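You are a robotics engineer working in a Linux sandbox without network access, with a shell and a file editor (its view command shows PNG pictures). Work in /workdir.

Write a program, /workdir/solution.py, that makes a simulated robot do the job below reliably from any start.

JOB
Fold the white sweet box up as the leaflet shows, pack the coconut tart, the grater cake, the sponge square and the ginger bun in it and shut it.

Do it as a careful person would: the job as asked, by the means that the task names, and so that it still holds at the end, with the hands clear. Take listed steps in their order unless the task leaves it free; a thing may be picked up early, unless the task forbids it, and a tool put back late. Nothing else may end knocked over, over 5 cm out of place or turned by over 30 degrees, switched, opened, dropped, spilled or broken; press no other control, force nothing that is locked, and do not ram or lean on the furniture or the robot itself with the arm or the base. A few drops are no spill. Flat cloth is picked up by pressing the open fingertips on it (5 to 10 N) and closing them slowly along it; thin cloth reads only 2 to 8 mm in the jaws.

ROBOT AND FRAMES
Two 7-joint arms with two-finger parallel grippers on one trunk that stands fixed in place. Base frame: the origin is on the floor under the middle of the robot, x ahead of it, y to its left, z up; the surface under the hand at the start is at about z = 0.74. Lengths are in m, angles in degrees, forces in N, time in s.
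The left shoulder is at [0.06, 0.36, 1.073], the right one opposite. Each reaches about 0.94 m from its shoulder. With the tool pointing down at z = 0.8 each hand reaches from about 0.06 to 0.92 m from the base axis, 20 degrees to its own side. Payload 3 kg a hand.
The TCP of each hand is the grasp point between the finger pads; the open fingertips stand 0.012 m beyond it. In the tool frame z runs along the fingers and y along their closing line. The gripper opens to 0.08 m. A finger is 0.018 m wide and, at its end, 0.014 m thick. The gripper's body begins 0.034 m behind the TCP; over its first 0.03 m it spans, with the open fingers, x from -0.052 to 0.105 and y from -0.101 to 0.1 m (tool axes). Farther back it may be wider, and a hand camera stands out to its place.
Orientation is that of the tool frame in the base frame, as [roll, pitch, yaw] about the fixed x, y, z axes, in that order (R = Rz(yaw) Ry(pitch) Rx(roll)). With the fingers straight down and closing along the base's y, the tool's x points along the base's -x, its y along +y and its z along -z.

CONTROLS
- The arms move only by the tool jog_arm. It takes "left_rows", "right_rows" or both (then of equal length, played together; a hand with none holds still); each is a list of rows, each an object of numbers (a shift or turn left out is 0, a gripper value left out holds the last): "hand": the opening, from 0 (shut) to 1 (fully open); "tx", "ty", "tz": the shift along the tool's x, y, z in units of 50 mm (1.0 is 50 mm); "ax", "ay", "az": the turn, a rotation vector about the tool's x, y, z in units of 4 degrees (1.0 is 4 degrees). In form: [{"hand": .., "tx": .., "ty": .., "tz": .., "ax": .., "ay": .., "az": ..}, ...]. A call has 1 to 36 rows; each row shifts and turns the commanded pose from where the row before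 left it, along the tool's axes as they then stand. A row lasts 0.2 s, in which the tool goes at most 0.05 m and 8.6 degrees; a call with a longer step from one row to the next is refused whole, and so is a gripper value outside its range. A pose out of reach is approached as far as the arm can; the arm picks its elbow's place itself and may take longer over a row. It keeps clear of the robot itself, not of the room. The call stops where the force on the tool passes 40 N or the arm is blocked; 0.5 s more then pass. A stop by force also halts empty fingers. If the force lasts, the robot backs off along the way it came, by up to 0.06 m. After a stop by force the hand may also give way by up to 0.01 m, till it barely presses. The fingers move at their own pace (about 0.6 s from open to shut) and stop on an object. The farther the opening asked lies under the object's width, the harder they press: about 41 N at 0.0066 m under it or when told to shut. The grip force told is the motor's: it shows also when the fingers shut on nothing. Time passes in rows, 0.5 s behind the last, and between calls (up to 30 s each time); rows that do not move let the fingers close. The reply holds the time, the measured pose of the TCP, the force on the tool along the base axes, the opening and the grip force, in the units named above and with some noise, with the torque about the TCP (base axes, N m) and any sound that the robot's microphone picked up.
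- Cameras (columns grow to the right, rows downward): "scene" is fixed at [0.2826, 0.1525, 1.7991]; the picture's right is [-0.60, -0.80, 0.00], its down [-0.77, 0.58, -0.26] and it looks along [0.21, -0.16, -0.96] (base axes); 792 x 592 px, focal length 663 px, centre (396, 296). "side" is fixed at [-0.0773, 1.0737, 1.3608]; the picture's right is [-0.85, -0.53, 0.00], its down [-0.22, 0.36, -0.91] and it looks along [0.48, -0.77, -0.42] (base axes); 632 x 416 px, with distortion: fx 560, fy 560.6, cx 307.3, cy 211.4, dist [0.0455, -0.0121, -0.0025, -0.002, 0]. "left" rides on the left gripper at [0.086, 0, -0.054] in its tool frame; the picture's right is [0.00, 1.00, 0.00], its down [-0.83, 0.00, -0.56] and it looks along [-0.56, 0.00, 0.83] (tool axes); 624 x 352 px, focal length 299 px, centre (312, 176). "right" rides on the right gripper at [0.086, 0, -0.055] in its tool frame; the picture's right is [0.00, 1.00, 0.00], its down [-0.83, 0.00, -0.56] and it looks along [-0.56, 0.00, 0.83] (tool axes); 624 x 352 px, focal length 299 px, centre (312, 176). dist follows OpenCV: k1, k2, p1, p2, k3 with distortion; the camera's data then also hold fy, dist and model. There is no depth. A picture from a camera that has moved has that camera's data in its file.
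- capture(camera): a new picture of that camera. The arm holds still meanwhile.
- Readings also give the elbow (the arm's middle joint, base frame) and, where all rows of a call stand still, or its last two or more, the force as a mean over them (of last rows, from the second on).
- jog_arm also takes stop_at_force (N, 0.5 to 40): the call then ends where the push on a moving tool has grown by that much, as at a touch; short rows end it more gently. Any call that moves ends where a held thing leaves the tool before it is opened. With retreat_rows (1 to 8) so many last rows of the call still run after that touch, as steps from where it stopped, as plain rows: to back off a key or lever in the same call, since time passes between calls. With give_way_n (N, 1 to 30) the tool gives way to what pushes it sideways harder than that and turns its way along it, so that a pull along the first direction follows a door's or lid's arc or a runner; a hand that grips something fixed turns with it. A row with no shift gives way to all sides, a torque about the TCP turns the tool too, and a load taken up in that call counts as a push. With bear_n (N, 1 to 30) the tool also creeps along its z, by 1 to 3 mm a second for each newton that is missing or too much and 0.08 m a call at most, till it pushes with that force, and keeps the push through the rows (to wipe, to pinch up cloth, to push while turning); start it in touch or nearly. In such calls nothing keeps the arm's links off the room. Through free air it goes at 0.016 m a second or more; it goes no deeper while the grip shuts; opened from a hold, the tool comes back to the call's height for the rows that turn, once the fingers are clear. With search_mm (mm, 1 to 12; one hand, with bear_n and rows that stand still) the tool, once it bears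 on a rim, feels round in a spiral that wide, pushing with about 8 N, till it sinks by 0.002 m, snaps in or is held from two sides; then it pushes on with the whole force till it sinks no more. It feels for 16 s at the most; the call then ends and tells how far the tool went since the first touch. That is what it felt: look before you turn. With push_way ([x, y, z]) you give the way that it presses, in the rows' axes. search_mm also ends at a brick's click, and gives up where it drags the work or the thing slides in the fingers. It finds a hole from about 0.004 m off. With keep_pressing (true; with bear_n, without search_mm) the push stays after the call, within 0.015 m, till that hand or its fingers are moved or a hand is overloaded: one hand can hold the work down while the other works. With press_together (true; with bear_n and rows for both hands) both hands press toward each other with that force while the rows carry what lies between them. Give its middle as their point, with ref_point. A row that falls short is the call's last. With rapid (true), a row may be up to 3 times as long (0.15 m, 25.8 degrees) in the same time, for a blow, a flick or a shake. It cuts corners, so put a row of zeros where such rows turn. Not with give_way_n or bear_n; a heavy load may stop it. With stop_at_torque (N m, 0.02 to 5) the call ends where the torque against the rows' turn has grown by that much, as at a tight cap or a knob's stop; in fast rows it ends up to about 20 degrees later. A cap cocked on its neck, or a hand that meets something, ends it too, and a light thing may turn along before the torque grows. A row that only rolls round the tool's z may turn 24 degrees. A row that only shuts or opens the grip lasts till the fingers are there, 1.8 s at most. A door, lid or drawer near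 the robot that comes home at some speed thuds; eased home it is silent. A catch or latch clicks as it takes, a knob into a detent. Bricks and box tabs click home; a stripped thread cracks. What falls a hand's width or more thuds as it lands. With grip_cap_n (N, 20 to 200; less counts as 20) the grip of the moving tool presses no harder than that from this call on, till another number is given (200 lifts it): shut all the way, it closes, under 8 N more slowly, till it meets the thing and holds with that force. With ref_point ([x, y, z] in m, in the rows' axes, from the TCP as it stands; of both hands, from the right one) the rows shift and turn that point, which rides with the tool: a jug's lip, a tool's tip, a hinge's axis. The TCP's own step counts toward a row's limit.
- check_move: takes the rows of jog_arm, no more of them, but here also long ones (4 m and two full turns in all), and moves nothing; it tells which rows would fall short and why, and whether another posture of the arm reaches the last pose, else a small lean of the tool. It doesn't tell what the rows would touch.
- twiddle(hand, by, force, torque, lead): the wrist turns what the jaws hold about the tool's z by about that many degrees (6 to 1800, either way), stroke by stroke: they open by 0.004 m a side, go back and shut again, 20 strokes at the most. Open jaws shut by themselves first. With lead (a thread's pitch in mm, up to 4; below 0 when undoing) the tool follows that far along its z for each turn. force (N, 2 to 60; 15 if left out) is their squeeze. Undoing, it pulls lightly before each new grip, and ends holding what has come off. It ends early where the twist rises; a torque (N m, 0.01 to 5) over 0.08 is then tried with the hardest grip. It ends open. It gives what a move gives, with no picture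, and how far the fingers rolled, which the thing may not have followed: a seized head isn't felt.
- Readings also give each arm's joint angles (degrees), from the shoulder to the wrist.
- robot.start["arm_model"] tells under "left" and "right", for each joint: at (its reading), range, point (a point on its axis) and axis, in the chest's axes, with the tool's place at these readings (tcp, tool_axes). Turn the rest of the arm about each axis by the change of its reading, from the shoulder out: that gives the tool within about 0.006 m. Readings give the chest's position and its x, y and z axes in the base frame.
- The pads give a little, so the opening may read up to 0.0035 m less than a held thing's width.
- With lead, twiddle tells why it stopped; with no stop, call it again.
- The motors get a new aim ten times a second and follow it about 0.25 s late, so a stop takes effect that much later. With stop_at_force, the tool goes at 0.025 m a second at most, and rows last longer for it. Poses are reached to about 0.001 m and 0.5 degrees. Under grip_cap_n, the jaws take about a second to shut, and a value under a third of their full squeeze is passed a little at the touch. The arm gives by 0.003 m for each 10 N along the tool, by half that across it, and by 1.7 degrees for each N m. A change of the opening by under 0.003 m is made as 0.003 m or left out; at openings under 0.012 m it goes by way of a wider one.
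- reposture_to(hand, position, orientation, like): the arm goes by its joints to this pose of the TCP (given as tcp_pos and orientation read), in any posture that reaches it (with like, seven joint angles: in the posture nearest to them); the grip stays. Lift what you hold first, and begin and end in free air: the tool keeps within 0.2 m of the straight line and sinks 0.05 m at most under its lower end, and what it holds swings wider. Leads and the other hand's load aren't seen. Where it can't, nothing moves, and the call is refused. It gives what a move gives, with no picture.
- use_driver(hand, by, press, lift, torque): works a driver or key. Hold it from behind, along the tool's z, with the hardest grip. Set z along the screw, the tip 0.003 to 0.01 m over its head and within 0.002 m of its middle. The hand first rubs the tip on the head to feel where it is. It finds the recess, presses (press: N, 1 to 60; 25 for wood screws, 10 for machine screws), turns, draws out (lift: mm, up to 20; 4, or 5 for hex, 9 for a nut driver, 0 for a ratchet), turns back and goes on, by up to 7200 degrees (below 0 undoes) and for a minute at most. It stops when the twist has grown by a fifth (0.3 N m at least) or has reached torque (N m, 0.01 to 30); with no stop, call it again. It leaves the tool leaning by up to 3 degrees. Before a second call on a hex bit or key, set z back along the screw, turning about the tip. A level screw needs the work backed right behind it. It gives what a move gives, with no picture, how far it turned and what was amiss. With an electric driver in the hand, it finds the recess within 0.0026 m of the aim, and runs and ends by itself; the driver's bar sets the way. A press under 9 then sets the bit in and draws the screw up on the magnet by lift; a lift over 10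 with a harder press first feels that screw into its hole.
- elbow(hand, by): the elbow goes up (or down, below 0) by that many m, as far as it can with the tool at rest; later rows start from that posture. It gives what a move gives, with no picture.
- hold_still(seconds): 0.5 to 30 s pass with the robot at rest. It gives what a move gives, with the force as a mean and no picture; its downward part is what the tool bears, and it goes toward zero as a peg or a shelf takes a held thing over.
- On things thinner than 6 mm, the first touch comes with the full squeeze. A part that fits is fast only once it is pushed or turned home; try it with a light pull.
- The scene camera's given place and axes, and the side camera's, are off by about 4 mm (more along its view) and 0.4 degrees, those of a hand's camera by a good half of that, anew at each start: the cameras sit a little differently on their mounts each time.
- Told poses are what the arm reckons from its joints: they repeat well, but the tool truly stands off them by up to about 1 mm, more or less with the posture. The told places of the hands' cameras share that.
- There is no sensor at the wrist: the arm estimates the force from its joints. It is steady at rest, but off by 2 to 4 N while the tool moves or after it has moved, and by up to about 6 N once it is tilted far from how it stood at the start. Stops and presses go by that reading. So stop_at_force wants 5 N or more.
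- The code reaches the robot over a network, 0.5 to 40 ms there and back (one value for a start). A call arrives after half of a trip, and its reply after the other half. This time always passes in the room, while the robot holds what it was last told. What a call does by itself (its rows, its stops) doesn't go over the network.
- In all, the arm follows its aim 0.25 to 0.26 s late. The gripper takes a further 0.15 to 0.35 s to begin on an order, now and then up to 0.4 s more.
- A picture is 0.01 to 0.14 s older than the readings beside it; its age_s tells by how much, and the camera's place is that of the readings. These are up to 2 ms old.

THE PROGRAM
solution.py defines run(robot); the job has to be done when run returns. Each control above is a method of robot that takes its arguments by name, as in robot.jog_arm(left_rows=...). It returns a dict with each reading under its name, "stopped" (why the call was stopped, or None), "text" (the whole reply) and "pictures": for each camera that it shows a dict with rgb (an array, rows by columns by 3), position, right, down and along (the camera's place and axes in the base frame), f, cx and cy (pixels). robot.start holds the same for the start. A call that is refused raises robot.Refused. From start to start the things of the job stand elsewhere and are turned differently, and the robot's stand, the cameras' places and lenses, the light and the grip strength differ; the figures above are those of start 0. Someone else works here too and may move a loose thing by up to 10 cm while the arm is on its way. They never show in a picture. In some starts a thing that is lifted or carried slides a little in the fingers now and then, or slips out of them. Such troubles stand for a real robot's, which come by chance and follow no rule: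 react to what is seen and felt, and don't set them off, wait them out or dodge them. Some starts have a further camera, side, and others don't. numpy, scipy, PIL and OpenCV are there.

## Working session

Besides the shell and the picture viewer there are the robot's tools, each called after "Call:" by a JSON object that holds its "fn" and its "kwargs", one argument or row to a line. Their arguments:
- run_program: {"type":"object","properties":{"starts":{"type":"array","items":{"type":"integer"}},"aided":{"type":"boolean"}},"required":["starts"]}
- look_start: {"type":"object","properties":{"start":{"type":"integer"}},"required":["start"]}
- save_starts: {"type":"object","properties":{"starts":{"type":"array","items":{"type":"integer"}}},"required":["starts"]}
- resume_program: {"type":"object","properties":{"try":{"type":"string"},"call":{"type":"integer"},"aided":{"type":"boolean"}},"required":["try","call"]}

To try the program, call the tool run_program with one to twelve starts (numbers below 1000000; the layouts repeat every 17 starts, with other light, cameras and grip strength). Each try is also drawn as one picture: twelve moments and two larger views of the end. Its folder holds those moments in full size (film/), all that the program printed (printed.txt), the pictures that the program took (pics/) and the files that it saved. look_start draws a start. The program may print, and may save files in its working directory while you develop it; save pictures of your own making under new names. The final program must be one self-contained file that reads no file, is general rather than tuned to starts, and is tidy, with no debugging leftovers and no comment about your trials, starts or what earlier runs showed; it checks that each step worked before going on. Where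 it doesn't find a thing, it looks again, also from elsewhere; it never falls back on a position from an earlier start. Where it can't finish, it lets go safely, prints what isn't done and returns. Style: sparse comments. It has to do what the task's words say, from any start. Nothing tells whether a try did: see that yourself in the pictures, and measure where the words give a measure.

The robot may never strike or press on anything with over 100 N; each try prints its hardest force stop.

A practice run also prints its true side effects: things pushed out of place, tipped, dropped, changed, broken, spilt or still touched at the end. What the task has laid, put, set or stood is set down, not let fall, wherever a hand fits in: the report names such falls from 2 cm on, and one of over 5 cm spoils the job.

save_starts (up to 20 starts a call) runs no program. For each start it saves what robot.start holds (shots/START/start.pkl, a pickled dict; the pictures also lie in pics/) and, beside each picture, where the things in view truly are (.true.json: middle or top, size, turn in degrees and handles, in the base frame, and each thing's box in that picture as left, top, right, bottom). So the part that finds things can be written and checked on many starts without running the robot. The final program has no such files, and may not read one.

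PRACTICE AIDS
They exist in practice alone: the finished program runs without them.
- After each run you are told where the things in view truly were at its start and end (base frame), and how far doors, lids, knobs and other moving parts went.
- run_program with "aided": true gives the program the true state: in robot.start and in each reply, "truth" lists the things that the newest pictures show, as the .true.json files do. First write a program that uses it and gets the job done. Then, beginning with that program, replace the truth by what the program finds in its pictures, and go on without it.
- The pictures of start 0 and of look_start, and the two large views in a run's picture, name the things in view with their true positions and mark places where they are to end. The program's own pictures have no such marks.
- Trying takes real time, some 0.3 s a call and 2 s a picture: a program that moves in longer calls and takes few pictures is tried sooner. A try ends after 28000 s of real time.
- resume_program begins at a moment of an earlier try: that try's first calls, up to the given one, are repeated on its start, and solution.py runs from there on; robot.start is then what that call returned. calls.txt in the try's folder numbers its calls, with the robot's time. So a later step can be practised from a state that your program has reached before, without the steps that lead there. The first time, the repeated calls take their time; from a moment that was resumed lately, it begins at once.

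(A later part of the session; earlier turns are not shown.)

```bash
cd /workdir; cat src/b_box.py src/c_sight.py
```

```text
# ---------------------------------------------------------------- the blank

def both(half):
    """An outline that is the same on either side of the v axis."""
    return half + [(-u, v) for u, v in half[::-1]]


WING = [(77, 142), (85, 144.5), (92, 149.5), (100, 157.5), (110, 172.5), (117.3, 187.5), (117.3, 276), (77, 291.5)]
TAB = [(28, -188), (29, -190.7), (59, -190.7), (60, -188)]
# name: (parent, a point of its crease, the way it runs from there, outline on the flat blank)
PANELS = {'base': (None, None, None, both([(81.5, -86.5), (81.5, 86.5)])),
          'front': ('base', (0, -86.5), -90, both([(82, -135.5), (82, -86.5)])),
          'top': ('front', (0, -135.5), -90, both([(78, -141.5), (78, -135.5)])),
          'inner': ('top', (0, -141.5), -90, both(TAB + [(75, -188), (78, -141.5)])),
          'back': ('base', (0, 86.5), 90, both([(81, 86.5), (81, 135.5)])),
          'lid': ('back', (0, 135.5), 90, both([(77, 135.5), (77, 298)])),
          'flap': ('lid', (0, 298), 90, both([(72, 298), (60, 338)]))}
SIDES = {1: 'far', -1: 'near'}
ENDS = {1: 'back', -1: 'front'}
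PANELS.update({
    f'{side} {part}': (parent, (s * point[0], point[1]), way, [(s * u, v) for u, v in outline])
    for s, side in SIDES.items() for part, parent, point, way, outline in (
        ('side', 'base', (81.5, 0), 90 - 90 * s, [(81.5, -83), (130, -83), (130, 84), (81.5, 84)]),
        ('back ear', side + ' side', (0, 84), 90, [(84, 84), (128, 84), (128, 120), (118, 140), (84, 140)]),
        ('front ear', side + ' side', (0, -83), -90, [(84, -142), (118, -142), (128, -122), (128, -83), (84, -83)]),
        ('wing', 'lid', (77, 0), 90 - 90 * s, WING))})
CREASES = list(PANELS)[1:]
LEAST = V(*[-25 if 'ear' in name.split() else 0 for name in CREASES])
LID = ('back', 'lid', 'flap', 'far wing', 'near wing')
SLABS = {name: np.array([(u, v, z) for z in (0, 3) for u, v in panel[3]], float) for name, panel in PANELS.items()}


def folded(name, angles):
    """The transform that takes a panel from its place on the flat blank to its place at these crease angles."""
    parent, point, way, _ = PANELS[name]
    if parent is None:
        return np.eye(4)
    return folded(parent, angles) @ hinge(V(*point, 1.5), spin((sind(way), -cosd(way), 0), angles.get(name, 0)))


def hinge(point, R):
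    T = np.zeros(R.shape[:-2] + (4, 4))
    T[..., :3, :3], T[..., :3, 3], T[..., 3, 3] = R, point - R @ point, 1
    return T


def riding(name, angles, pose):
    """Where a pose that is given on the flat blank ends up when it rides on a panel."""
    T = folded(name, angles)
    return T[:3, 3] + T[:3, :3] @ pose[0], T[:3, :3] @ pose[1]


def spot_on(name, angles, u, v, z):
    return riding(name, angles, (V(u, v, z), np.eye(3)))[0]


def corners(angles):
    """The corners of each panel in the work frame."""
    return {name: SLABS[name] @ T[:3, :3].T + T[:3, 3] for name in PANELS for T in [folded(name, angles)]}


def rim_points():
    """Points along the edges of both faces of each panel, with what tells the edge's outward side."""
    rows = []
    for k, (name, panel) in enumerate(PANELS.items()):
        outline = np.array(panel[3], float)
        for a, b in zip(outline, np.roll(outline, -1, 0)):
            n = int(np.linalg.norm(b - a) / 7)
            for t in (np.arange(n) + 0.5) / max(n, 1):
                p = a + (b - a) * t
                rows += [(k, [(*p, z, 1), (*(p + (b - a) / n / 4), z, 1), (*p, 3 - z, 1), (*outline.mean(0), 1.5, 1)])
                         for z in (0, 3)]
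    return np.array([k for k, _ in rows]), np.array([points for _, points in rows])


RIM_PANEL, RIM = rim_points()


def astride(u, v, way, roll):
    """On the flat blank: the jaws on the card's faces with their tips at (u, v), reaching in from `way`."""
    return at((u, v, 1.5), (0, 0, 12), tool(way, 90, roll))


# ---------------------------------------------------------------- seeing

# log(red / green) and log(green / blue), less those of the table in the same picture
HUES = {'table': (0, 0), 'card': (-0.59, -0.08), 'wood': (-0.36, 0.24), 'brown': (-0.16, 0.33),
        'pink': (0.11, -0.37), 'yellow': (-0.34, 0.73), 'dull brown': (-0.21, 0.17)}
LENS = V(86, 0, -54)
SLOPE = 26.8
HALO = 0.95


def grid(*axes):
    return np.stack(np.meshgrid(*axes, indexing='ij'), -1).reshape(-1, len(axes)).astype(float)


def prism(outline, low, high):
    return np.array([(*p, z) for p in outline for z in (low, high)], float)


def disc(r):
    return [(r * cosd(a), r * sind(a)) for a in range(0, 360, 15)]


def oblong(a, b):
    return grid((-a / 2, a / 2), (-b / 2, b / 2))


# name: (the part of it that has its colours, these, openings to try on it, its place in the box)
BROWN = ('brown', 'dull brown')
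SWEETS = {'coconut tart': (prism(disc(20.5), 19, 19), BROWN, (55, 48.6, 45.5), (34, 36)),
          'grater cake': (prism(oblong(43, 43), 17, 20), ['pink'], (50, 43.8, 40), (-34, 36)),
          'sponge square': (prism(oblong(45.5, 45.5), 0, 19), ['yellow'], (51, 44.9, 41.8), (34, -32)),
          'ginger bun': (np.vstack([prism(disc(25.5), 0, 12), prism(disc(21), 20, 20)]), BROWN, (55, 48.6, 45.5), (-34, -32))}


class View:
    """A picture whose pixels are sorted by hue; fix holds the camera's shift and turn, and its arm's joint offsets."""

    def __init__(self, camera, picture, fix, screws):
        self.camera, self.fix, self.screws = camera, fix, screws
        self.eye = 1000 * V(*picture['position'])
        self.axes = np.array([picture[k] for k in ('right', 'down', 'along')], float).T
        self.f, self.centre = picture['f'], V(picture['cx'], picture['cy']) - 0.5
        rgb = cv2.GaussianBlur(np.float32(picture['rgb']), (0, 0), 0.8) + 3
        hue = np.log(rgb[..., :2] / rgb[..., 1:])
        red = (hue[..., 0] > 0.48) & (np.abs(hue[..., 1] - 0.12) < 0.15)
        cast = np.median(hue[red], 0) if red.mean() > 0.02 else V(0.63, 0.12)
        self.kind = np.argmin([((hue - np.float32(cast + h)) ** 2).sum(-1) for h in HUES.values()], 0)
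        self.tint = np.float32(rgb[..., 0] - rgb[..., 1] * np.exp(cast[0] + HUES['card'][0]))
        self.clear, self.over = rgb[..., 0] > 30, None

    def project(self, P, fix=None):
        """Pixels and depths of points."""
        fix = self.fix if fix is None else fix
        twist = fix[..., 6:] @ self.screws
        d = (P - np.cross(twist[..., :3], P) - twist[..., 3:] - self.eye) @ self.axes - fix[..., :3]
        d = d - np.cross(np.radians(fix[..., 3:6]), d)
        depth = np.maximum(d[..., 2], 10)
        return np.clip(self.centre + self.f * d[..., :2] / depth[..., None], -9e3, 9e3), depth

    def cover(self, solids):
        """The pixels that some convex solids cover."""
        mask = np.zeros(self.kind.shape, np.uint8)
        for P in solids:
            pixels, depth = self.project(P)
            if depth.min() <= 10:
                pixels, depth = self.project((P + (P[:, None] - P) * np.linspace(0, 1, 12)[:, None, None, None]).reshape(-1, 3))
            if depth.max() > 10:
                cv2.fillConvexPoly(mask, cv2.convexHull(np.int32(16 * pixels[depth > 10])), 1, shift=4)
        return mask > 0

    def hide(self, centres, radii):
        """Blank out what some balls cover."""
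        rows, columns = self.kind.shape
        pixels = grid(np.arange(1.5, rows, 4), np.arange(1.5, columns, 4))[:, ::-1]
        rays = np.c_[pixels - self.centre, np.full(len(pixels), self.f)] @ self.axes.T
        rays /= np.linalg.norm(rays, axis=1, keepdims=True)
        d = centres - self.eye
        hit = (rays @ d.T > np.sqrt(np.maximum((d * d).sum(1) - radii ** 2, 0))).any(1)
        self.clear &= cv2.resize(np.uint8(hit).reshape(len(np.arange(1.5, rows, 4)), -1), (columns, rows)) == 0

    def votes(self, *kinds):
        """1 where one of these kinds shows, -1 where another does, 0 where nothing can be seen."""
        return np.float32(np.where(np.isin(self.kind, [list(HUES).index(k) for k in kinds]), 1, -1) * self.clear)

    def areas(self, scale):
        """Each pixel's area: above 0 for card over the table, below 0 for bare table away from the card's cut edges."""
        card, table = self.votes('card') > 0, cv2.erode(np.uint8(self.votes('table') > 0), np.ones((5, 5)))
        bare = table * (cv2.distanceTransform(np.uint8(~card), cv2.DIST_L2, 3) > 3 * scale)
        return (np.float32(self.over & card) - bare) / scale ** 2

    @staticmethod
    def read(image, pixels, smooth=False):
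        flat = np.float32(pixels).reshape(-1, pixels.shape[-2], 2)
        values = cv2.remap(np.float32(image), flat, None, cv2.INTER_LINEAR if smooth else cv2.INTER_NEAREST)
        return values.reshape(pixels.shape[:-1])

    def outline(self, points, solids):
        """The rim points on the silhouette: their pixels, outward normals, pixels to the mm and noise in mm.

        Where the card's brown cut face shows, the edge is seen in the middle of that."""
        pixels, depth = self.project(points)
        p, ahead, mate, middle = pixels.transpose(1, 0, 2)
        scale = self.f / depth[:, 0]
        run = np.linalg.norm(ahead - p, axis=1)
        normal = (ahead - p)[:, ::-1] * (1, -1) / (run[:, None] + 1e-9)
        normal *= np.sign(((p - middle) * normal).sum(1))[:, None]
        probe = p[:, None] + normal[:, None] * V(-3, 2, 3.5, 5)[:, None]
        thick = ((p - mate) * normal).sum(1)
        keep = ((thick >= 0) & (run > 0.5 * scale) & (depth[:, 0] > 40)
                & self.read(self.clear, probe).all(1) & ~self.read(self.cover(solids), probe[:, 1:]).any(1))
        out = np.cross(points[:, 1] - points[:, 0], points[:, 2] - points[:, 0])
        cut = thick * (((points[:, 0] - points[:, 3]) * out).sum(1) * ((self.eye - points[:, 0]) * out).sum(1) > 0)
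        p = p - normal * np.minimum(cut / 2, 1.6)[:, None]
        noise = np.hypot(0.7, np.maximum(0.5, 0.35 * cut) / scale)
        return np.flatnonzero(keep), p[keep], normal[keep], scale[keep], noise[keep]

    def belied(self, p, normal, scale):
        """Where the table shows inside a supposed edge, or card on the table outside it."""
        probe = p[:, None] + normal[:, None] * (np.outer(scale, (-4, 3)) + (-1, 2))[..., None]
        return ((self.read(self.kind, probe) == [list(HUES).index(k) for k in ('table', 'card')])
                * self.read(self.over, probe)).any(1)

    def edges(self, p, normal, reach):
        """How far along each normal the card gives way to a coloured ground; nan where it doesn't."""
        steps = np.arange(-26, 26.1, 0.5)
        line = p[:, None] + normal[:, None] * steps[:, None]
        tint = self.read(self.tint, line, True)
        rise, inner, at_ = tint[:, 6:] - tint[:, :-6], tint[:, :-6], steps[3:-3]
        clear = self.read(self.clear, line)
        good = (np.abs(at_) <= reach[:, None] + 1) & (inner < rise) & (clear[:, 6:] * clear[:, :-6] > 0)
        k = np.argmax(rise * good * (1 - 0.3 * np.abs(at_) / reach[:, None]), 1).clip(4, len(at_) - 5)
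        near = k[:, None] + np.arange(-4, 5)
        top = np.take_along_axis(rise, near, 1)
        weight = np.maximum(top - 0.7 * top.max(1, keepdims=True), 0) + 1e-9
        found = (top[:, 4] > 12) & good[np.arange(len(k)), k]
        return np.where(found, (at_[near] * weight).sum(1) / weight.sum(1) - HALO, np.nan)


def ballot(views, *kinds):
    return [view.votes(*kinds) for view in views]


class Eyes(Arms):
    """Keeps track of the box, of its crease angles and of what stands round it."""

    def __init__(self, robot):
        super().__init__(robot)
        self.angles = dict.fromkeys(CREASES, 0.0)
        self.doubt = dict.fromkeys(CREASES, 0.3)
        self.top, self.sweets, self.laden, self.holder = None, {}, None, None
        self.trust = block_diag(*map(self.first_trust, CAMERAS))

    def first_trust(self, camera):
        """The inverse covariance of a camera's fix: an arm's joints may be off, but its tool is not, much."""
        mount = (4 if camera == 'scene' else 2.5) * V(1, 1, 1.5, 0.1, 0.1, 0.1)
        trust = np.diag(np.r_[mount, np.full(7, 0.25)] ** -2)
        if camera in HANDS:
            w, v = np.split(screws(camera, self.joints(camera)), 2, 1)
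            shift = (np.cross(w, self.aim[camera][0]) + v) / 0.8
            trust[6:, 6:] += shift @ shift.T
        return trust

    def view(self, camera):
        view = View(camera, self.call('capture', camera=camera)['pictures'][camera], self.fix[camera],
                    screws(camera, self.joints(camera)) if camera in HANDS else np.zeros((7, 6)))
        for hand in HANDS:
            if hand != camera:
                view.hide(balls(hand, self.joints(hand))[:-8], BALL_R[:-8] + 8)
            p, R = self.true(hand, self.measured(hand))
            finger = np.vstack([grid((-11, 11), (-2, 16), [14]), grid((-15, 15), (-2, 32), [-30])])
            parts = [(finger + (0, self.width(hand) / 2, 0)) * (1, s, 1) for s in (1, -1)]
            parts += [prism(disc(34), -2, 24)] * (hand == self.laden)
            view.clear &= ~view.cover([p + P @ R.T for P in parts])
        return view

    def views(self, *cameras):
        return self.blind([self.view(camera) for camera in cameras])

    def blind(self, views):
        """Mark the table in the pictures and blank out the leaflet: it and the floor look like the card."""
        x, low, high = self.top
        for view in views:
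            view.over = view.cover([grid((x + 8, 1100), (low + 10, high - 10), [self.table])])
            if 'leaflet' in self.things:
                centre, axes, half = self.things['leaflet']
                view.clear &= ~view.cover([centre + (grid(*[(-1, 1)] * 3) * (half + (0, 12, 6))) @ axes.T])
        return views

    def solids(self, angles):
        return [self.origin + P @ self.axes.T for P in corners(angles).values()]

    def search(self, views, votes, inside, outside, *ranges):
        """Where, within ranges of x, y and yaw, a pattern of points fits the pictures best, and how well."""
        points = np.vstack([inside, outside])
        weight = np.r_[np.full(len(inside), 0.5 / len(inside)), np.full(len(outside), -0.5 / len(outside))]
        axes = [np.arange(low, high + 1, step) for (low, high), step in zip(ranges, (15, 15, 7))]
        for steps in ((4, 4, 2), (1, 1, 0.5), None):
            places = grid(axes[0], axes[1], [self.table])[:, None]
            scores = np.array([sum(view.read(vote, view.project(places + points @ Rz(yaw).T)[0]) @ weight
                                   for view, vote in zip(views, votes)) for yaw in axes[2]])
            i, j = np.unravel_index(np.argmax(scores), scores.shape)
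            best = V(*places[j, 0, :2], axes[2][i])
            axes = steps and [b + step * np.arange(-3, 4) for b, step in zip(best, steps)]
        return best, scores[i, j]

    def search_box(self, views, *ranges):
        parts = corners(self.angles).values()
        inside = np.vstack([P.mean(0) + (P[:len(P) // 2] - P.mean(0)) * k for P in parts for k in (0.35, 0.75)])
        plan = np.zeros((400, 400), np.uint8)
        for P in parts:
            cv2.fillConvexPoly(plan, cv2.convexHull(np.int32(P[:, :2] / 2 + 200)), 1)
        ring = cv2.findContours(cv2.dilate(plan, np.ones((13, 13))), cv2.RETR_EXTERNAL, cv2.CHAIN_APPROX_NONE)[0][0]
        ring = 2.0 * (ring[::10, 0] - 200)
        self.spot = self.search(views, ballot(views, 'card'), inside, np.c_[ring, np.zeros(len(ring))], *ranges)[0]

    def scan(self, views, name):
        """Set a crease to the angle at which the box covers most card and least table."""
        middle = self.origin + self.axes @ corners(self.angles)[name].mean(0)
        votes = [view.areas(view.f / np.linalg.norm(middle - view.eye)) for view in views]
        usual = self.angles[name]
        self.angles[name] = max([usual, *range(0, 113, 7)], key=lambda a: -8 * abs(a - usual) + sum(
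            vote[view.cover(solids)].sum() for solids in [self.solids({**self.angles, name: a})]
            for view, vote in zip(views, votes)))

    def rim(self, states):
        """The rim points in the base frame for each row of x, y, yaw and crease angles."""
        angles = dict(zip(CREASES, states[:, 3:].T))
        T = hinge(np.zeros(3), Rz(states[:, 2]))
        T[:, :2, 3], T[:, 2, 3] = states[:, :2], self.table
        return np.stack([T @ folded(name, angles) for name in PANELS], 1)[..., :3, :]

    def fit(self, views, loose=(), slack=20.0):
        """Fit the box's silhouette to the edges in the pictures; gives the share of it that was found."""
        n = 3 + len(CREASES)
        state = prior = np.r_[self.spot, list(self.angles.values()), np.ravel(list(self.fix.values()))]
        sigma = np.r_[slack, slack, 0.4 * slack, [15 if c in loose else self.doubt[c] for c in CREASES]]
        root = block_diag(np.diag(1 / sigma), cholesky(self.trust))
        for reach in (10, 7, 5, 3, 2, 2):
            states = state + np.vstack([0 * state, 0.01 * np.eye(len(state))])
            self.adjust(state[n:])
            T = self.rim(states[:, :n])
            points = np.einsum('nij,nkj->nki', T[0, RIM_PANEL], RIM)
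            solids = [P @ M[:, :3].T + M[:, 3] for P, M in zip(SLABS.values(), T[0])]
            A, b, hits, faults = [root], [root @ (prior - state)], 0, 0
            for view in views:
                index, p, normal, scale, noise = view.outline(points, solids)
                if not len(index):
                    continue
                miss = view.edges(p, normal, np.clip(reach * scale, 2, 22)) / scale
                hit = np.abs(miss) < 2.5 * noise
                hits, faults = hits + hit.sum(), faults + (view.belied(p, normal, scale) & ~hit).sum()
                k = n + 13 * CAMERAS.index(view.camera)
                moves = view.project(np.einsum('snij,nj->sni', T[:, RIM_PANEL[index]], RIM[index, 0]),
                                     states[:, None, k:k + 13])[0]
                J = ((moves[1:] - moves[0]) * normal).sum(-1).T / 0.01 / scale[:, None]
                weight = np.nan_to_num(1 / (2 * noise) / np.hypot(1, miss / np.maximum(0.4 * reach, noise)))
                A.append(J * weight[:, None])
                b.append(np.nan_to_num(miss) * weight)
            A = np.vstack(A)
            spread = np.linalg.inv(A.T @ A)
            state = state + spread @ A.T @ np.concatenate(b)
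        self.spot, self.angles = state[:3], dict(zip(CREASES, np.maximum(state[3:n], LEAST)))
        self.spread = dict(zip(('x', 'y', 'yaw', *CREASES), np.sqrt(np.diag(spread))))
        self.lesson = state[n:], np.linalg.inv(spread[n:, n:])
        self.adjust(prior[n:])
        return hits / (hits + faults + 5)

    def adjust(self, fixes):
        for camera, fix in zip(CAMERAS, fixes.reshape(3, -1)):
            self.fix[camera][:] = fix

    def learn(self, weight):
        """Take over, with some weight, what the last fit tells of the cameras and the arms."""
        (fixes, trust), old = self.lesson, np.ravel(list(self.fix.values()))
        self.trust += weight * (trust - self.trust)
        self.adjust(old + np.linalg.solve(self.trust, weight * trust @ (fixes - old)))

    def look(self, *cameras, loose=(), views=None):
        """Measure the box, and anew the loose creases; gives how far it is from where it was thought to be."""
        views = views or self.views(*cameras)
        spot, angles = self.spot.copy(), dict(self.angles)
        for attempt in range(3):
            slack = 1.2 if self.holder and not attempt else 20
            if attempt:
                self.spot, self.angles = spot.copy(), dict(angles)
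            if attempt == 2:
                self.search_box(views, *[(x - d, x + d) for x, d in zip(spot, (135, 135, 49))])
            for name in loose if attempt else ():
                self.scan(views, name)
            share = self.fit(views, loose, slack)
            if not attempt and share > 0.7 and loose:
                for name in loose:
                    self.scan(views, name)
                share = self.fit(views, loose, slack)
            if share > 0.7:
                self.doubt = {c: min(8 if c in loose else d, 1 + self.spread[c]) for c, d in self.doubt.items()}
                self.learn(0.3 * (share > 0.85))
                self.note_box()
                return np.linalg.norm((self.spot - spot) * (1, 1, 2))
        self.spot, self.angles = spot, angles
        raise Trouble('the box does not look as it should')

    def expect(self, name, angle, doubt=3.0):
        self.angles[name], self.doubt[name] = angle, doubt
        self.note_box()

    def note_box(self):
        parts = corners(self.angles)
        for name, names in (('lid', LID), ('tray', set(PANELS) - set(LID))):
            P = np.vstack([parts[k] for k in names])
            low, high = P.min(0), P.max(0) + (0, 0, 15)
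            self.things[name] = self.origin + self.axes @ (low + high) / 2, self.axes, (high - low) / 2

    def find_leaflet(self, views):
        up = V(sind(SLOPE), 0, cosd(SLOPE))
        inside = grid([0], np.linspace(-195, 195, 14), [0])[:, None] + np.outer((12, 35, 90, 150), up)
        ends = grid([0], (-226, 226), [0])[:, None] + np.outer(np.linspace(0, 150, 10), up)
        outside = np.vstack([grid([-12], np.linspace(-200, 200, 30), [0]), ends.reshape(-1, 3)])
        (x, y, yaw), score = self.search(views, ballot(views, 'card'), inside.reshape(-1, 3), outside,
                                         (self.top[0] + 250, 1050), (-250, 600), (-35, 35))
        if score > 0.4:
            axes = Rz(yaw) @ Ry(SLOPE)
            self.things['leaflet'] = V(x, y, self.table) + axes @ (20, 0, 150), axes, V(20, 210, 150)
        return score > 0.4

    def find_board(self, views):
        inside = np.vstack([grid((-38, 38), np.linspace(-150, 150, 14), [12]), grid((-20, 0, 20), (-154, 154), [12])])
        outside = np.vstack([grid((-60, 60), np.linspace(-150, 150, 14), [3]), grid((-30, 0, 30), (-175, 175), [3])])
        (x, y, yaw), score = self.search(views, ballot(views, 'wood'), inside, outside,
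                                         (self.top[0] + 40, 900), (-500, 250), (0, 180))
        if score > 0.4:
            self.things['board'] = V(x, y, self.table + 6), Rz(yaw), V(47.5, 162.5, 6)
        return score > 0.4

    def find_top(self, views):
        """Note the table's near edge and its two ends."""
        def floor(P):
            return np.any([view.read(view.votes('wood'), view.project(P)[0]) > 0 for view in views], 0)

        def votes(x, y):
            P = grid(x, y, [self.table]).reshape(len(x), len(y), 3)
            seen = np.any([view.read(view.votes('table'), view.project(P)[0]) > 0 for view in views], 0)
            return np.where(floor(P), -1, seen)

        x, y = np.arange(150, 650, 4), np.arange(0, 1100, 10)
        edge = x[np.argmin(np.cumsum(votes(x, y[:50] - 100).sum(1)))] + 2.0
        ends = [s * y[np.argmax(np.cumsum(votes(edge + np.arange(30, 300, 15), s * y).sum(0)))] for s in (-1, 1)]
        self.top = edge, *ends

    def in_box(self, point):
        u, v, _ = np.abs(self.axes.T @ (V(*point[:2], self.table) - self.origin))
        return u < 66 and v < 66

    def ground(self, x, y):
        """The height of what a sweet stands on there."""
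        on_board = 'board' in self.things and block_gap(V(x, y, self.table + 6), [self.things['board']]) < 0
        return self.table + (3 if self.in_box((x, y)) else 12 if on_board else 0)

    def find_sweet(self, views, name, around=None):
        """Look for a sweet all over the table, or round a point; notes where it stands and how it is turned."""
        ranges = [(c - 30, c + 30) for c in around[:2]] if around is not None else [(self.top[0], 950), (-600, 600)]
        shape, colours = SWEETS[name][:2]
        inside, outside = prism(disc(13)[::3] + disc(6)[::6], 26, 26)[::2], prism(disc(40)[::2], 26, 26)[::2]
        votes = ballot(views, *colours)

        def masks(spot, size=1.0):
            solid = V(*spot[:2], self.ground(*spot[:2])) + shape * (size, size, 1) @ Rz(spot[2]).T
            return [view.cover([solid]) for view in views]

        def tally(spot, size):
            covered = np.concatenate([vote[mask] for vote, mask in zip(votes, masks(spot, size))])
            return V((covered > 0).sum(), (covered < 0).sum())

        def lead(spot):
            return tally(spot, 1.0) @ (1, -1)

        for _ in range(3):
            spot, score = self.search(views, votes, inside, outside, *ranges, (0, 0))
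            if score < 0.55:
                break
            for step in (4, 2, 1, 0.5):
                spot = max((V(*spot[:2], spot[2] + a) for a in np.arange(-4, 5) * 2.5 * step), key=lead)
                for _ in range(4):
                    spot = max((spot + step * V(*d, 0) for d in ((0, 0), (1, 0), (-1, 0), (0, 1), (0, -1))), key=lead)
            own, wide = tally(spot, 1.0), tally(spot, 1.3)
            fill, spill = own[0] / (own.sum() + 1), (wide - own)[0] / ((wide - own).sum() + 1)
            log('  find', name, spot, round(score, 2), round(fill, 2), round(spill, 2))  #D
            if colours is not BROWN or fill > 0.78 and spill < 0.35:
                point, turn = V(*spot[:2], self.ground(*spot[:2])), spot[2] * (colours is not BROWN)
                self.sweets[name], self.things[name] = (point, turn), (point + (0, 0, 10), Rz(turn), V(23, 23, 10))
                return True
            votes = [np.where(mask, -1, vote) for vote, mask in zip(votes, masks(spot, 1.5))]
        return False
```

```bash
cd /workdir; sed -n 1,520p src/d_steps.py
```

```text
# ---------------------------------------------------------------- poses on the box
# A "ways" function gives the variants of one hand's job: for each key, the poses that it has to pass.

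def gaze(point, yaw, distance, lean=0.0):
    """The pose from which the hand's camera looks at a point, facing yaw."""
    return at(point, LENS + distance * V(-0.56, 0, 0.83), tool(yaw, lean))


def foot(u, v, z, R, width=0):
    """The pose with the lowest corner of the fingertips at height z and their middle over (u, v)."""
    drop = 9 * abs(R[2, 0]) + (width / 2 + 14) * abs(R[2, 1])
    return at((u, v, z + drop), (0, 0, 12), R)


def raised(pose, z=80):
    return V(*pose[0][:2], z), pose[1]


def from_above(*poses, height=70):
    return [moved(poses[0], dz=height), *poses]


def hold_ways(places, yaws, leans, width=70, z=3):
    """Ways to press the card down with the fingertips."""
    return {(u, v, yaw, lean, roll): from_above(foot(u, v, z, tool(yaw, lean, roll), width))
            for u, v in places for yaw in yaws for lean, roll in leans}


class Crease:
    """A crease on the table at (u, v), whose panel lies toward yaw when flat; roll turns the hand round."""

    def __init__(self, u, v, yaw, length, roll=0):
        self.point, self.axes, self.length, self.roll = V(u, v, 1.5), Rz(yaw), length, roll

    def pose(self, out, up, lean, across=0.0, depth=12.0):
        """The jaws close across the crease; (out, up) is where the point (across, depth) of the tool goes."""
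        lean = Ry(lean)
        p = V(out, 0, up) - lean @ V(across, 0, -depth)
        return self.point + self.axes @ p, self.axes @ lean @ tool(-90, 0, self.roll)

    def pad(self, a, squeeze):
        """The outer pad of the open jaws pressing on the panel's edge."""
        return self.pose(self.length * cosd(a) + 1.5 * sind(a) - squeeze, self.length * sind(a) - 3.5, 3, 37)

    def bite(self, a, lean, depth):
        """The panel's edge between the jaws, which need not lie along it."""
        slant = abs(90 - lean - a)
        r = self.length - (depth + 3 * sind(slant)) / cosd(slant) / 2
        return self.pose(r * cosd(a), r * sind(a), lean, 0, 12 - depth / 2)

    def pinch(self, a, depth=11):
        return moved(self.bite(a, 90 - a, depth), dz=2)

    def lay(self, a, lean, push, width, r):
        """The outer fingertip on the back of a panel that is bent far over."""
        return self.pose(r * cosd(a) + 1.5 * sind(a), r * sind(a) - 1.5 * cosd(a) - push, lean, width / 2)


ROLLS = (0, 180)


def side(s, roll, v=0):
    return Crease(81.5 * s, v, 90 - 90 * s, 48.5, roll)


def front_end(roll):
    return Crease(0, -135.5, -90, 52.5, roll)


def front_wall(roll, v, z, across=0.0):
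    return Crease(0, 0, -90, 0, roll).pose(-v, z - 1.5, 0, across)


def flap(roll):
    return Crease(0, 298, 90, 40, roll)


def wing(s, roll):
    return Crease(77 * s, 235, 90 - 90 * s, 41, roll)


def stroke_ways():
    return {r: from_above(c.pad(0, -6), c.pad(0, 7), c.pad(50, 2)) for r in ROLLS for c in [side(1, r, 25)]}


def flip_ways(s):
    return {(r, top): from_above(c.bite(22, 22, 11), c.pinch(70), c.pinch(top))
            for top in (122, 110) for r in ROLLS for c in [side(s, r)]}


def tilted(crease, a):
    """The far side is held upright and lifted, so that the base turns up about the near side's crease."""
    return moved(crease.pinch(90), 163 * (cosd(a) - 1), 0, 163 * sind(a))


def tilt_ways():
    return {r: from_above(c.pinch(70), c.pinch(90), tilted(c, 46)) for r in ROLLS for c in [side(1, r, 22)]}


def overfold_pose(s, yaw, a):
    """The shut fingers push a side far over."""
    return V(s * (95.5 + 39 * cosd(a) + 1.5 * sind(a)), 10, 13.5 + 39 * sind(a) - 1.5 * cosd(a)), tool(yaw)


def overfold_ways(s, start=75):
    return {yaw: from_above(moved(way[0], 32 * s, 0, -6), *way)
            for yaw in (90, -90) for way in [[overfold_pose(s, yaw, a) for a in (start, 110, 166)]]}


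EAR_TOP = {1: 158, -1: 108}


def ear_pose(s, e, roll, a, upright=86, lift=0):
    """The jaws, from above, on the ear at side s and end e."""
    name = f'{SIDES[s]} {ENDS[e]} ear'
    grasp = astride(s * (109 + e + lift), e * (129.5 + 4 * e), 90 - 90 * s, roll)
    return riding(name, {SIDES[s] + ' side': upright, name: a}, grasp)


def ear_ways(s, e, a=-5, upright=86):
    return {r: [ear_pose(s, e, r, a, upright, 60)] + [ear_pose(s, e, r, b, upright) for b in (a, 75, EAR_TOP[e])]
            for r in (90, -90)}


def end_pose(roll, front, top):
    """The jaws on the end of the front wall's strip."""
    return moved(riding('inner', {'front': front, 'top': top}, astride(0, -177, -90, roll + 90)), dz=1)


def front_ways():
    return {r: from_above(c.pad(0, -5), c.pad(0, 7), c.bite(25, 22, 11), end_pose(r, 0, 68), end_pose(r, 78, 32))
            for r in ROLLS for c in [front_end(r)]}


# front wall's angle, bend of the strip beyond it, and how far along that strip the finger is
ROLL_OVER = [(38, 32, 45), (50, 60, 45), (62, 80, 45), (74, 95, 44), (82, 108, 30), (86, 130, 30), (88, 155, 29)]


def roll_pose(roll, front, bend, along):
    """The inner finger pushes the strip over the top, then hooks it down."""
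    top = min(bend - 14, 90)
    _, v, z = spot_on('inner', {'front': front, 'top': top, 'inner': bend - top}, 0, -135.5 - along, 0)
    return front_wall(roll, v - 14 * (front + bend < 180), z, -26)


def roll_ways(front=38, bend=32):
    return {r: from_above(moved(roll_pose(r, front, bend, 45), dv=-16), roll_pose(r, *ROLL_OVER[3]),
                          front_wall(r, -83.5, 5), height=45) for r in ROLLS}


def tipped(pose, a, lift=0.0):
    """The pose when the tray is tipped about its front edge."""
    return moved(about(pose, (0, -88, 0), Rx(a)), dz=lift)


def tray_ways(tip=30):
    """Ways to hold the tray by its front wall."""
    return {(r, lean): from_above(g, tipped(g, tip, tip), g) for lean in (0, 20) for r in ROLLS
            for g in [about(front_wall(r, -83.5, 27.5), (0, -83.5, 40), Ry(-lean))]}


UPRIGHT = V(86, 4, -14)


def flap_pose(roll, back, lid, bend, tip=0, out=0):
    """The jaws on the flap."""
    return tipped(riding('flap', {'back': back, 'lid': lid, 'flap': bend}, astride(0, 323 + out, 90, roll + 90)), tip, tip)


def flap_ways(back=0, lid=0, bend=0):
    tip = max(0, 30 - back - lid)
    return {r: [flap_pose(r, back, lid, bend, tip, 50), flap_pose(r, back, lid, bend, tip), flap_pose(r, *UPRIGHT),
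                c.pinch(70, 15), c.pinch(122, 15), c.pose(-30, 5, 0)] for r in ROLLS for c in [flap(r)]}


def wing_ways(s):
    return {r: [c.pose(35, 130, 0), c.pinch(70, 15), c.pinch(122, 15)] for r in ROLLS for c in [wing(s, r)]}


def behind(total, tip=0):
    """The shut fingers on the outside of the lid, which stands at the angle `total` to the base."""
    R = tool(90, np.interp(total + tip, (35, 55, 90, 130, 180), (55, 45, 30, 22, 8)))
    lid = np.interp(total, (0, 40, 90, 140, 180), (0, 8, 20, 50, 90))
    r = np.interp(total, (0, 90, 140, 180), (130, 148, 140, 135))
    p, P = tipped(riding('lid', {'back': total - lid, 'lid': lid}, (V(0, 135.5 + r, 0), np.eye(3))), tip, tip)
    return at(p - 9 * abs(P[:, 2] @ R[:, 0]) * P[:, 2], (0, 0, 12), R)


def raise_ways(start, tip, top):
    return {0: [moved(behind(start, tip), dv=75, dz=30), behind(start, tip), behind(start + 25, tip), behind(70), behind(top)]}


def rim_ways():
    return {0: from_above(at((0, -88, 51), (0, 0, 12), tool(-90, 35, 180)))}


def cheek(s, back, lid, u, lean):
    """A corner of the shut fingertips on a wing, at the distance u from the middle."""
    R = tool(90 - 102 * s, lean, 180)
    corner = np.sign(R.T @ V(-s, -0.01, 0)) * V(9, 14, 0) + V(0, 0, 12)
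    return at(spot_on('lid', {'back': back, 'lid': lid}, s * u, 263.5, 23.5), corner, R)


LID_PATH = [(62, 28), (75, 36), (82, 46), (86, 58), (88, 72), (89, 77)]


def cheek_ways(s, back=43, lid=17):
    return {lean: from_above(cheek(s, back, lid, 115, lean), cheek(s, back, lid, 77, lean), cheek(s, 80, 40, 77, lean),
                             cheek(s, 88, 72, 77, lean), height=40) for lean in (22, 15)}


def lid_press(lid, yaw):
    return at(spot_on('lid', {'back': 90, 'lid': lid}, 0, 270.5, 0), (0, 0, 12), tool(yaw))


def press_ways(lid=67):
    return {yaw: from_above(lid_press(lid, yaw), lid_press(90, yaw), height=55) for yaw in (0, 180, 90, -90)}


def place_ways():
    return {yaw: [(V(u, 36, z), tool(yaw + 90 * (u < 0))) for u in (34, -34) for z in (110, 23)] for yaw in [45]}


# stage: (the hand that holds, its ways, the ways of each job of the other hand)
PAIRS = {'stroke': ('right', hold_ways([(-45, -45)], (225, 250, 200), [(25, 180), (35, 180)]), stroke_ways()),
         'tilt': ('right', hold_ways([(-104, -45)], (225, 200), [(25, 180)], 0), tilt_ways()),
         'back': ('right', hold_ways([(0, -174)], [-90], [(10, 0), (5, 180)]),
                  *[ways for s in SIDES for ways in (overfold_ways(s), ear_ways(s, 1))]),
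         'front': ('left', hold_ways([(0, 126)], [90], [(18, 180), (25, 0)]),
                   ear_ways(1, -1), ear_ways(-1, -1), front_ways(), roll_ways()),
         'lid': ('right', tray_ways(), flap_ways(), wing_ways(1), wing_ways(-1), raise_ways(-22, 30, 100)),
         'bend': ('right', rim_ways(), raise_ways(20, 0, 135)),
         'shut': ('right', cheek_ways(-1), cheek_ways(1))}
SINGLES = {'far flip': (flip_ways(1), HANDS), 'near flip': (flip_ways(-1), HANDS), 'pack': (place_ways(), ['right'])}


# ---------------------------------------------------------------- handling the card

class Hands(Eyes):
    """Moves that several steps share."""

    def peek(self, hands, point, yaws, distance=330, leans=(0, 20, -12)):
        """Bring a hand's camera to bear on a point of the work frame."""
        ways = {(yaw, lean): [gaze(point, yaw, distance, lean)] for yaw in yaws for lean in leans}
        return self.start(self.choose(ways, hands))

    def arrive(self, plan, loose=()):
        """Go to the plan's first pose and look again from there."""
        hand = self.start(plan, busy=self.holder is not None)
        if self.look(hand, self.holder or 'scene', loose=loose) > 20:
            raise Trouble('the box has been moved')
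        return hand

    def begin(self, ways, loose=()):
        """Choose a way for a job of the free hand, or of either, and go there; gives the hand and the way's key."""
        plan = self.choose(ways, [OTHER[self.holder]], True) if self.holder else self.choose(ways)
        return self.arrive(plan, loose), plan.key

    def pair(self, stage):
        return self.choose_pair(*PAIRS[stage], together=stage == 'shut')

    def hold_down(self, stage, width=70, depth=8):
        plan = self.pair(stage)[0]
        hand = self.arrive(plan)
        self.grip(hand, width)
        self.go(hand, moved(plan.poses[-1], dz=6))
        self.holder = hand
        self.go(hand, moved(plan.poses[-1], dz=-depth), step=3)
        self.st('hold', hand)  #D
        if self.lag(hand)[2] < depth / 3:
            raise Trouble('the fingers do not bear on the card')

    def seize(self, hand, pose, thickness=2, opening=32, back=35):
        """Come in along the fingers and shut them on the card."""
        self.go(hand, (pose[0] - back * pose[1][:, 2], pose[1]), width=opening)
        self.wait(0.5)
        self.go(hand, pose, step=15)
        self.grip(hand, 0)
        self.st('seize', hand)  #D
        self.feel(hand, thickness)

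    def feel(self, hand, thickness=2, slant=2.5):
        if not thickness - 1.2 < self.width(hand) < thickness + slant:
            raise Trouble('the card is not in the jaws')

    def let_go(self, hand, height=70):
        """Free the hand from the card and lift it."""
        if 1 < self.width(hand) < 20:
            self.grip(hand, self.width(hand) + 20)
        p, R = self.pose(hand)
        p = p - 22 * R[:, 2]
        self.go(hand, (p, R), step=6)
        self.go(hand, (p + V(0, 0, height - 20), R))
        self.holder = None if hand == self.holder else self.holder

    def withdraw(self):
        """Let go of everything and put both arms aside."""
        hands = sorted(HANDS, key=lambda hand: hand == self.holder)
        for hand in hands:
            if self.pose(hand)[0][2] < 230:
                self.let_go(hand)
        self.holder = None
        self.park_both()

    def check(self, name, low, high, *cameras, loose=()):
        """Look at a crease that has been worked; it has to rest between two angles."""
        self.look(*cameras, loose=(name, *loose))
        if not low < self.angles[name] < high:
            raise Trouble(f'the {name} rests at {self.angles[name]:.0f} degrees')

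    def stroke(self, hand, crease, top, squeeze):
        """Press a pad against a flat panel's edge and take it up; True if the edge stayed on the pad."""
        self.grip(hand, 74)
        self.go(hand, moved(crease.pad(0, -5), dz=6))
        self.go(hand, crease.pad(0, -5), crease.pad(0, squeeze), step=3)
        self.st('squeeze', hand)  #D
        self.go(hand, *[crease.pad(a, np.interp(a, (4, 12), (squeeze, 8))) for a in span(0, 14, 1.5)], step=5)
        squeeze = 8
        for a in span(14, top, 8):
            squeeze += np.clip(2.2 - self.lag(hand) @ crease.axes[:, 0], -2, 1)
            self.go(hand, crease.pad(a - 4, squeeze), crease.pad(a, squeeze), step=5)
        self.wait(1.5)
        self.st('stroke', hand)  #D
        held = self.last[hand + '_grip_force'] > 1.5
        self.go(hand, crease.pad(top, min(squeeze, 1)), crease.pad(top * 0.7, -1), crease.pad(top * 0.4, -7), step=6)
        self.shift(hand, dz=50)
        return held

    def flip(self, hand, crease, a):
        """Shut the jaws on a slightly raised panel and lift, so that it turns up between them."""
        lean = min(22, a) if a < 45 else max(90 - a, -20)
        depth = min(11, (crease.length * sind(a) - 1.5 - 14 * sind(lean)) / cosd(lean))
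        self.grip(hand, 34)
        self.go(hand, moved(crease.bite(a, lean, depth), dz=8))
        self.go(hand, crease.bite(a, lean, depth), step=3)
        self.grip(hand, 0)
        self.st('shut', hand)  #D
        self.go(hand, *[moved(crease.bite(b, lean, depth), dz=1) for b in span(a - 1, 90 - lean, 10)], step=6)
        self.wait(0.5)
        self.st('flip', hand)  #D
        self.feel(hand, slant=8)
        return 90 - lean, depth

    def swing(self, hand, crease, a, b, depth=11):
        self.go(hand, *[crease.pinch(c, depth) for c in span(a - 0.1, b, 5)], step=8, turn=5)

    def bend(self, hand, crease, a, top, depth=11):
        """Bend a held panel over, let the crease take a set and ease the panel back; gives its likely angle."""
        self.swing(hand, crease, a, top, depth)
        self.wait(4)
        self.st('bent', hand)  #D
        self.feel(hand, slant=8)
        self.swing(hand, crease, top, 0.6 * top, depth)
        self.let_go(hand)
        return 0.59 * top - 3

    # ------------------------------------------------------------ finding room on the table

    def clearance(self, spot, overhang=15):
        """How far the box would be there from other things, and from hanging too far over the table's edge."""
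        P = np.vstack([(C + np.roll(C, 1, 0) * t) / (1 + t) for C in corners(self.angles).values() for t in (0, 0.5, 2)])
        P = V(*spot[:2], self.table) + P @ Rz(spot[2]).T
        others = self.blocks(but=('tray', 'lid', *self.packed))
        x, low, high = self.top
        return min(block_gap(P, others).min(), overhang + min(P[:, 0].min() - x, P[:, 1].min() - low, high - P[:, 1].max()))

    def room(self, spot, stages):
        """The least room that the arms would have for some stages with the box there; failing ones go to the front."""
        here, self.spot = self.spot, V(*spot)
        try:
            least = np.inf
            for stage in list(stages):
                least = min(least, (self.pair(stage)[0] if stage in PAIRS else self.choose(*SINGLES[stage])).room)
            return least
        except Trouble:
            stages.insert(0, stages.pop(stages.index(stage)))
            return 0
        finally:
            self.spot = here

    def slide_path(self, spot):
        """Spots on a way to another that keeps off other things, or None."""
        least = min(self.clearance(self.spot), 12) - 3
        for via in ((self.spot + spot) / 2, V(*spot[:2], self.spot[2]), V(*self.spot[:2], spot[2]),
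                    V(self.spot[0], spot[1], self.spot[2]), V(spot[0], *self.spot[1:])):
            way = [a + (b - a) * t for a, b in ((self.spot, via), (via, spot)) for t in (0.25, 0.5, 0.75, 1)]
            if min(map(self.clearance, way)) > least:
                return way
        return None

    def along(self, pose, spot):
        """Where a pose ends up when it goes with the box to another spot."""
        return self.local((V(*spot[:2], self.table) + Rz(spot[2]) @ pose[0], Rz(spot[2]) @ pose[1]))

    def make_room(self, best, *stages):
        """Move the box, if need be, to where the arms can do the first of the stages, and if possible all."""
        def fine(spot, stages, margin):
            return self.clearance(spot) > margin - 8 and self.room(spot, stages) > margin

        if fine(self.spot, [stages[0]], 10):
            return
        spots = V(*best) + grid(np.arange(-160, 101, 32), np.arange(-105, 211, 35), np.arange(-36, 37, 12))
        spots = spots[np.argsort([np.linalg.norm((s - best) * (1, 1, 3)) + 0.2 * np.linalg.norm((s - self.spot) * (1, 1, 3))
                                  for s in spots])]
        spots = [spot for spot in spots if self.clearance(spot) > 12][:90]
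        for wanted, margin, count in ((list(stages), 15, 20), ([stages[0]], 15, 45), ([stages[0]], 3, 90)):
            if margin < 10 and fine(self.spot, wanted, margin):
                return
            for spot in spots[:count]:
                if fine(spot, wanted, margin) and self.carry(spot):
                    return
        if self.room(self.spot, [stages[0]]) <= 0:
            raise Trouble('there is no room to go on')

    def carry(self, spot):
        """Slide the box to a spot by its far side, or by its front wall once that is made; False if there is no way."""
        way = self.slide_path(spot)
        walled, a = self.angles['front'] > 80, self.angles['far side']
        if walled:
            handles = {key: (poses[1], tipped(poses[1], 3, 3)) for key, poses in tray_ways().items()}
        else:
            handles = {r: (side(1, r, 40).pinch(a, 14), moved(side(1, r, 40).pinch(a, 14), dz=1.5)) for r in ROLLS}
        try:
            plan = way and self.choose({key: from_above(g) + [self.along(up, s) for s in way[1::2]]
                                        for key, (g, up) in handles.items()})
        except Trouble:
            return False
        if not plan:
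            return False
        log(self.n, 'carry', self.spot, spot)  #D
        hand, (g, up) = self.arrive(plan), handles[plan.key]
        self.seize(hand, g, 9 if walled else 2)
        self.go(hand, up, *[self.along(up, s) for s in way], self.along(g, spot), step=14, turn=3)
        self.spot = V(*spot)
        self.note_box()
        self.let_go(hand)
        self.look(hand, 'scene')
        return True

    def nudge(self):
        """Push the flat blank by an edge to where its far side can be folded."""
        stages, least = ['far flip', 'stroke'], min(self.clearance(self.spot, 200), 12) - 3
        for reach in (30, 55, 80, 110, 150):
            for yaw, edge in ((0, (130, 65)), (-90, (0, -191)), (180, (-130, 65)), (90, (0, 338))):
                d = Rz(yaw)[:, 0]
                spot = self.spot - reach * self.axes @ d
                if self.clearance(spot, 130) < least or self.room(spot, stages) < 15:
                    continue
                push = {(lean, r): [foot(*(edge + d[:2] * (9 + k)), z, tool(yaw, lean, r), 76)
                                    for k, z in ((10, 70), (10, 5), (10, 0), (-reach, 0))]
                        for lean in (0, -12) for r in ROLLS}
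                try:
                    plan = self.choose(push)
                except Trouble:
                    continue
                log(self.n, 'nudge', yaw, reach)  #D
                hand = self.arrive(plan)
                self.grip(hand, 76)
                self.go(hand, plan.poses[1])
                self.go(hand, plan.poses[2], step=3)
                self.go(hand, plan.poses[3], step=6)
                self.st('nudged', hand)  #D
                self.spot = self.spot - reach * self.axes @ d
                self.go(hand, moved(self.pose(hand), *(5 * d[:2]), 5), moved(self.pose(hand), dz=70))
                return self.look(hand, 'scene')
        raise Trouble('there is no room to lift the side')


# ---------------------------------------------------------------- the job

# where both arms reach best: for the tray's walls, for the lid, and for shutting
TRAY_SPOT, LID_SPOT, SHUT_SPOT = (560, 200, 4), (575, 195, 2), (560, 120, 20)
SQUEEZES = (5, 7, 4, 6, 8, 5, 7, 3)
TRIES = 4


class Job(Hands):
    def __init__(self, robot):
        super().__init__(robot)
        self.done, self.packed, self.worked = set(), set(), ()

    def once(self, step, *args):
        if (step.__name__, *args) not in self.done:
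            log(self.n, '==', step.__name__, *args, 't=%.0f' % self.last['t'])  #D
            step(*args)
            self.done.add((step.__name__, *args))

    def survey(self):
        self.park_both()
        views = [self.view('scene')]
        for hand, y in zip(HANDS, (250, -150)):
            self.start(self.choose({0: [self.local(gaze((560, y, self.table), 0, 500, 18))]}, [hand]))
        views += [self.view(hand) for hand in HANDS]
        self.find_top(views)
        self.find_leaflet(views)
        self.find_board(views)
        self.search_box(self.blind(views), (self.top[0] - 20, 800), (-100, 500), (-75, 75))
        self.note_box()
        close = views[:1]
        for hand, v in zip(HANDS, (140, -140)):
            for yaws in ((-80, -55, -30), (0, 25), (80, 55, 110)):
                with suppress(Trouble):
                    plan = self.choose({(yaw, lean): [gaze((80, v, 0), yaw, d, lean) for d in (330, 150)]
                                        for yaw in yaws for lean in (0, 20, -12)}, [hand])
                    close.append(self.view(self.start(plan)))
                    self.go(hand, plan.poses[1])
                    close.append(self.view(hand))
                    self.go(hand, plan.poses[0])
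        if self.fit(self.blind(close)) < 0.7:
            raise Trouble('the blank was not found')
        self.learn(1)
        self.doubt = dict.fromkeys(CREASES, 0.7)
        self.note_box()
        for name in SWEETS:
            self.find_sweet(views, name)

    def lift_far_side(self):
        if self.room(self.spot, ['far flip', 'stroke']) < 8:
```

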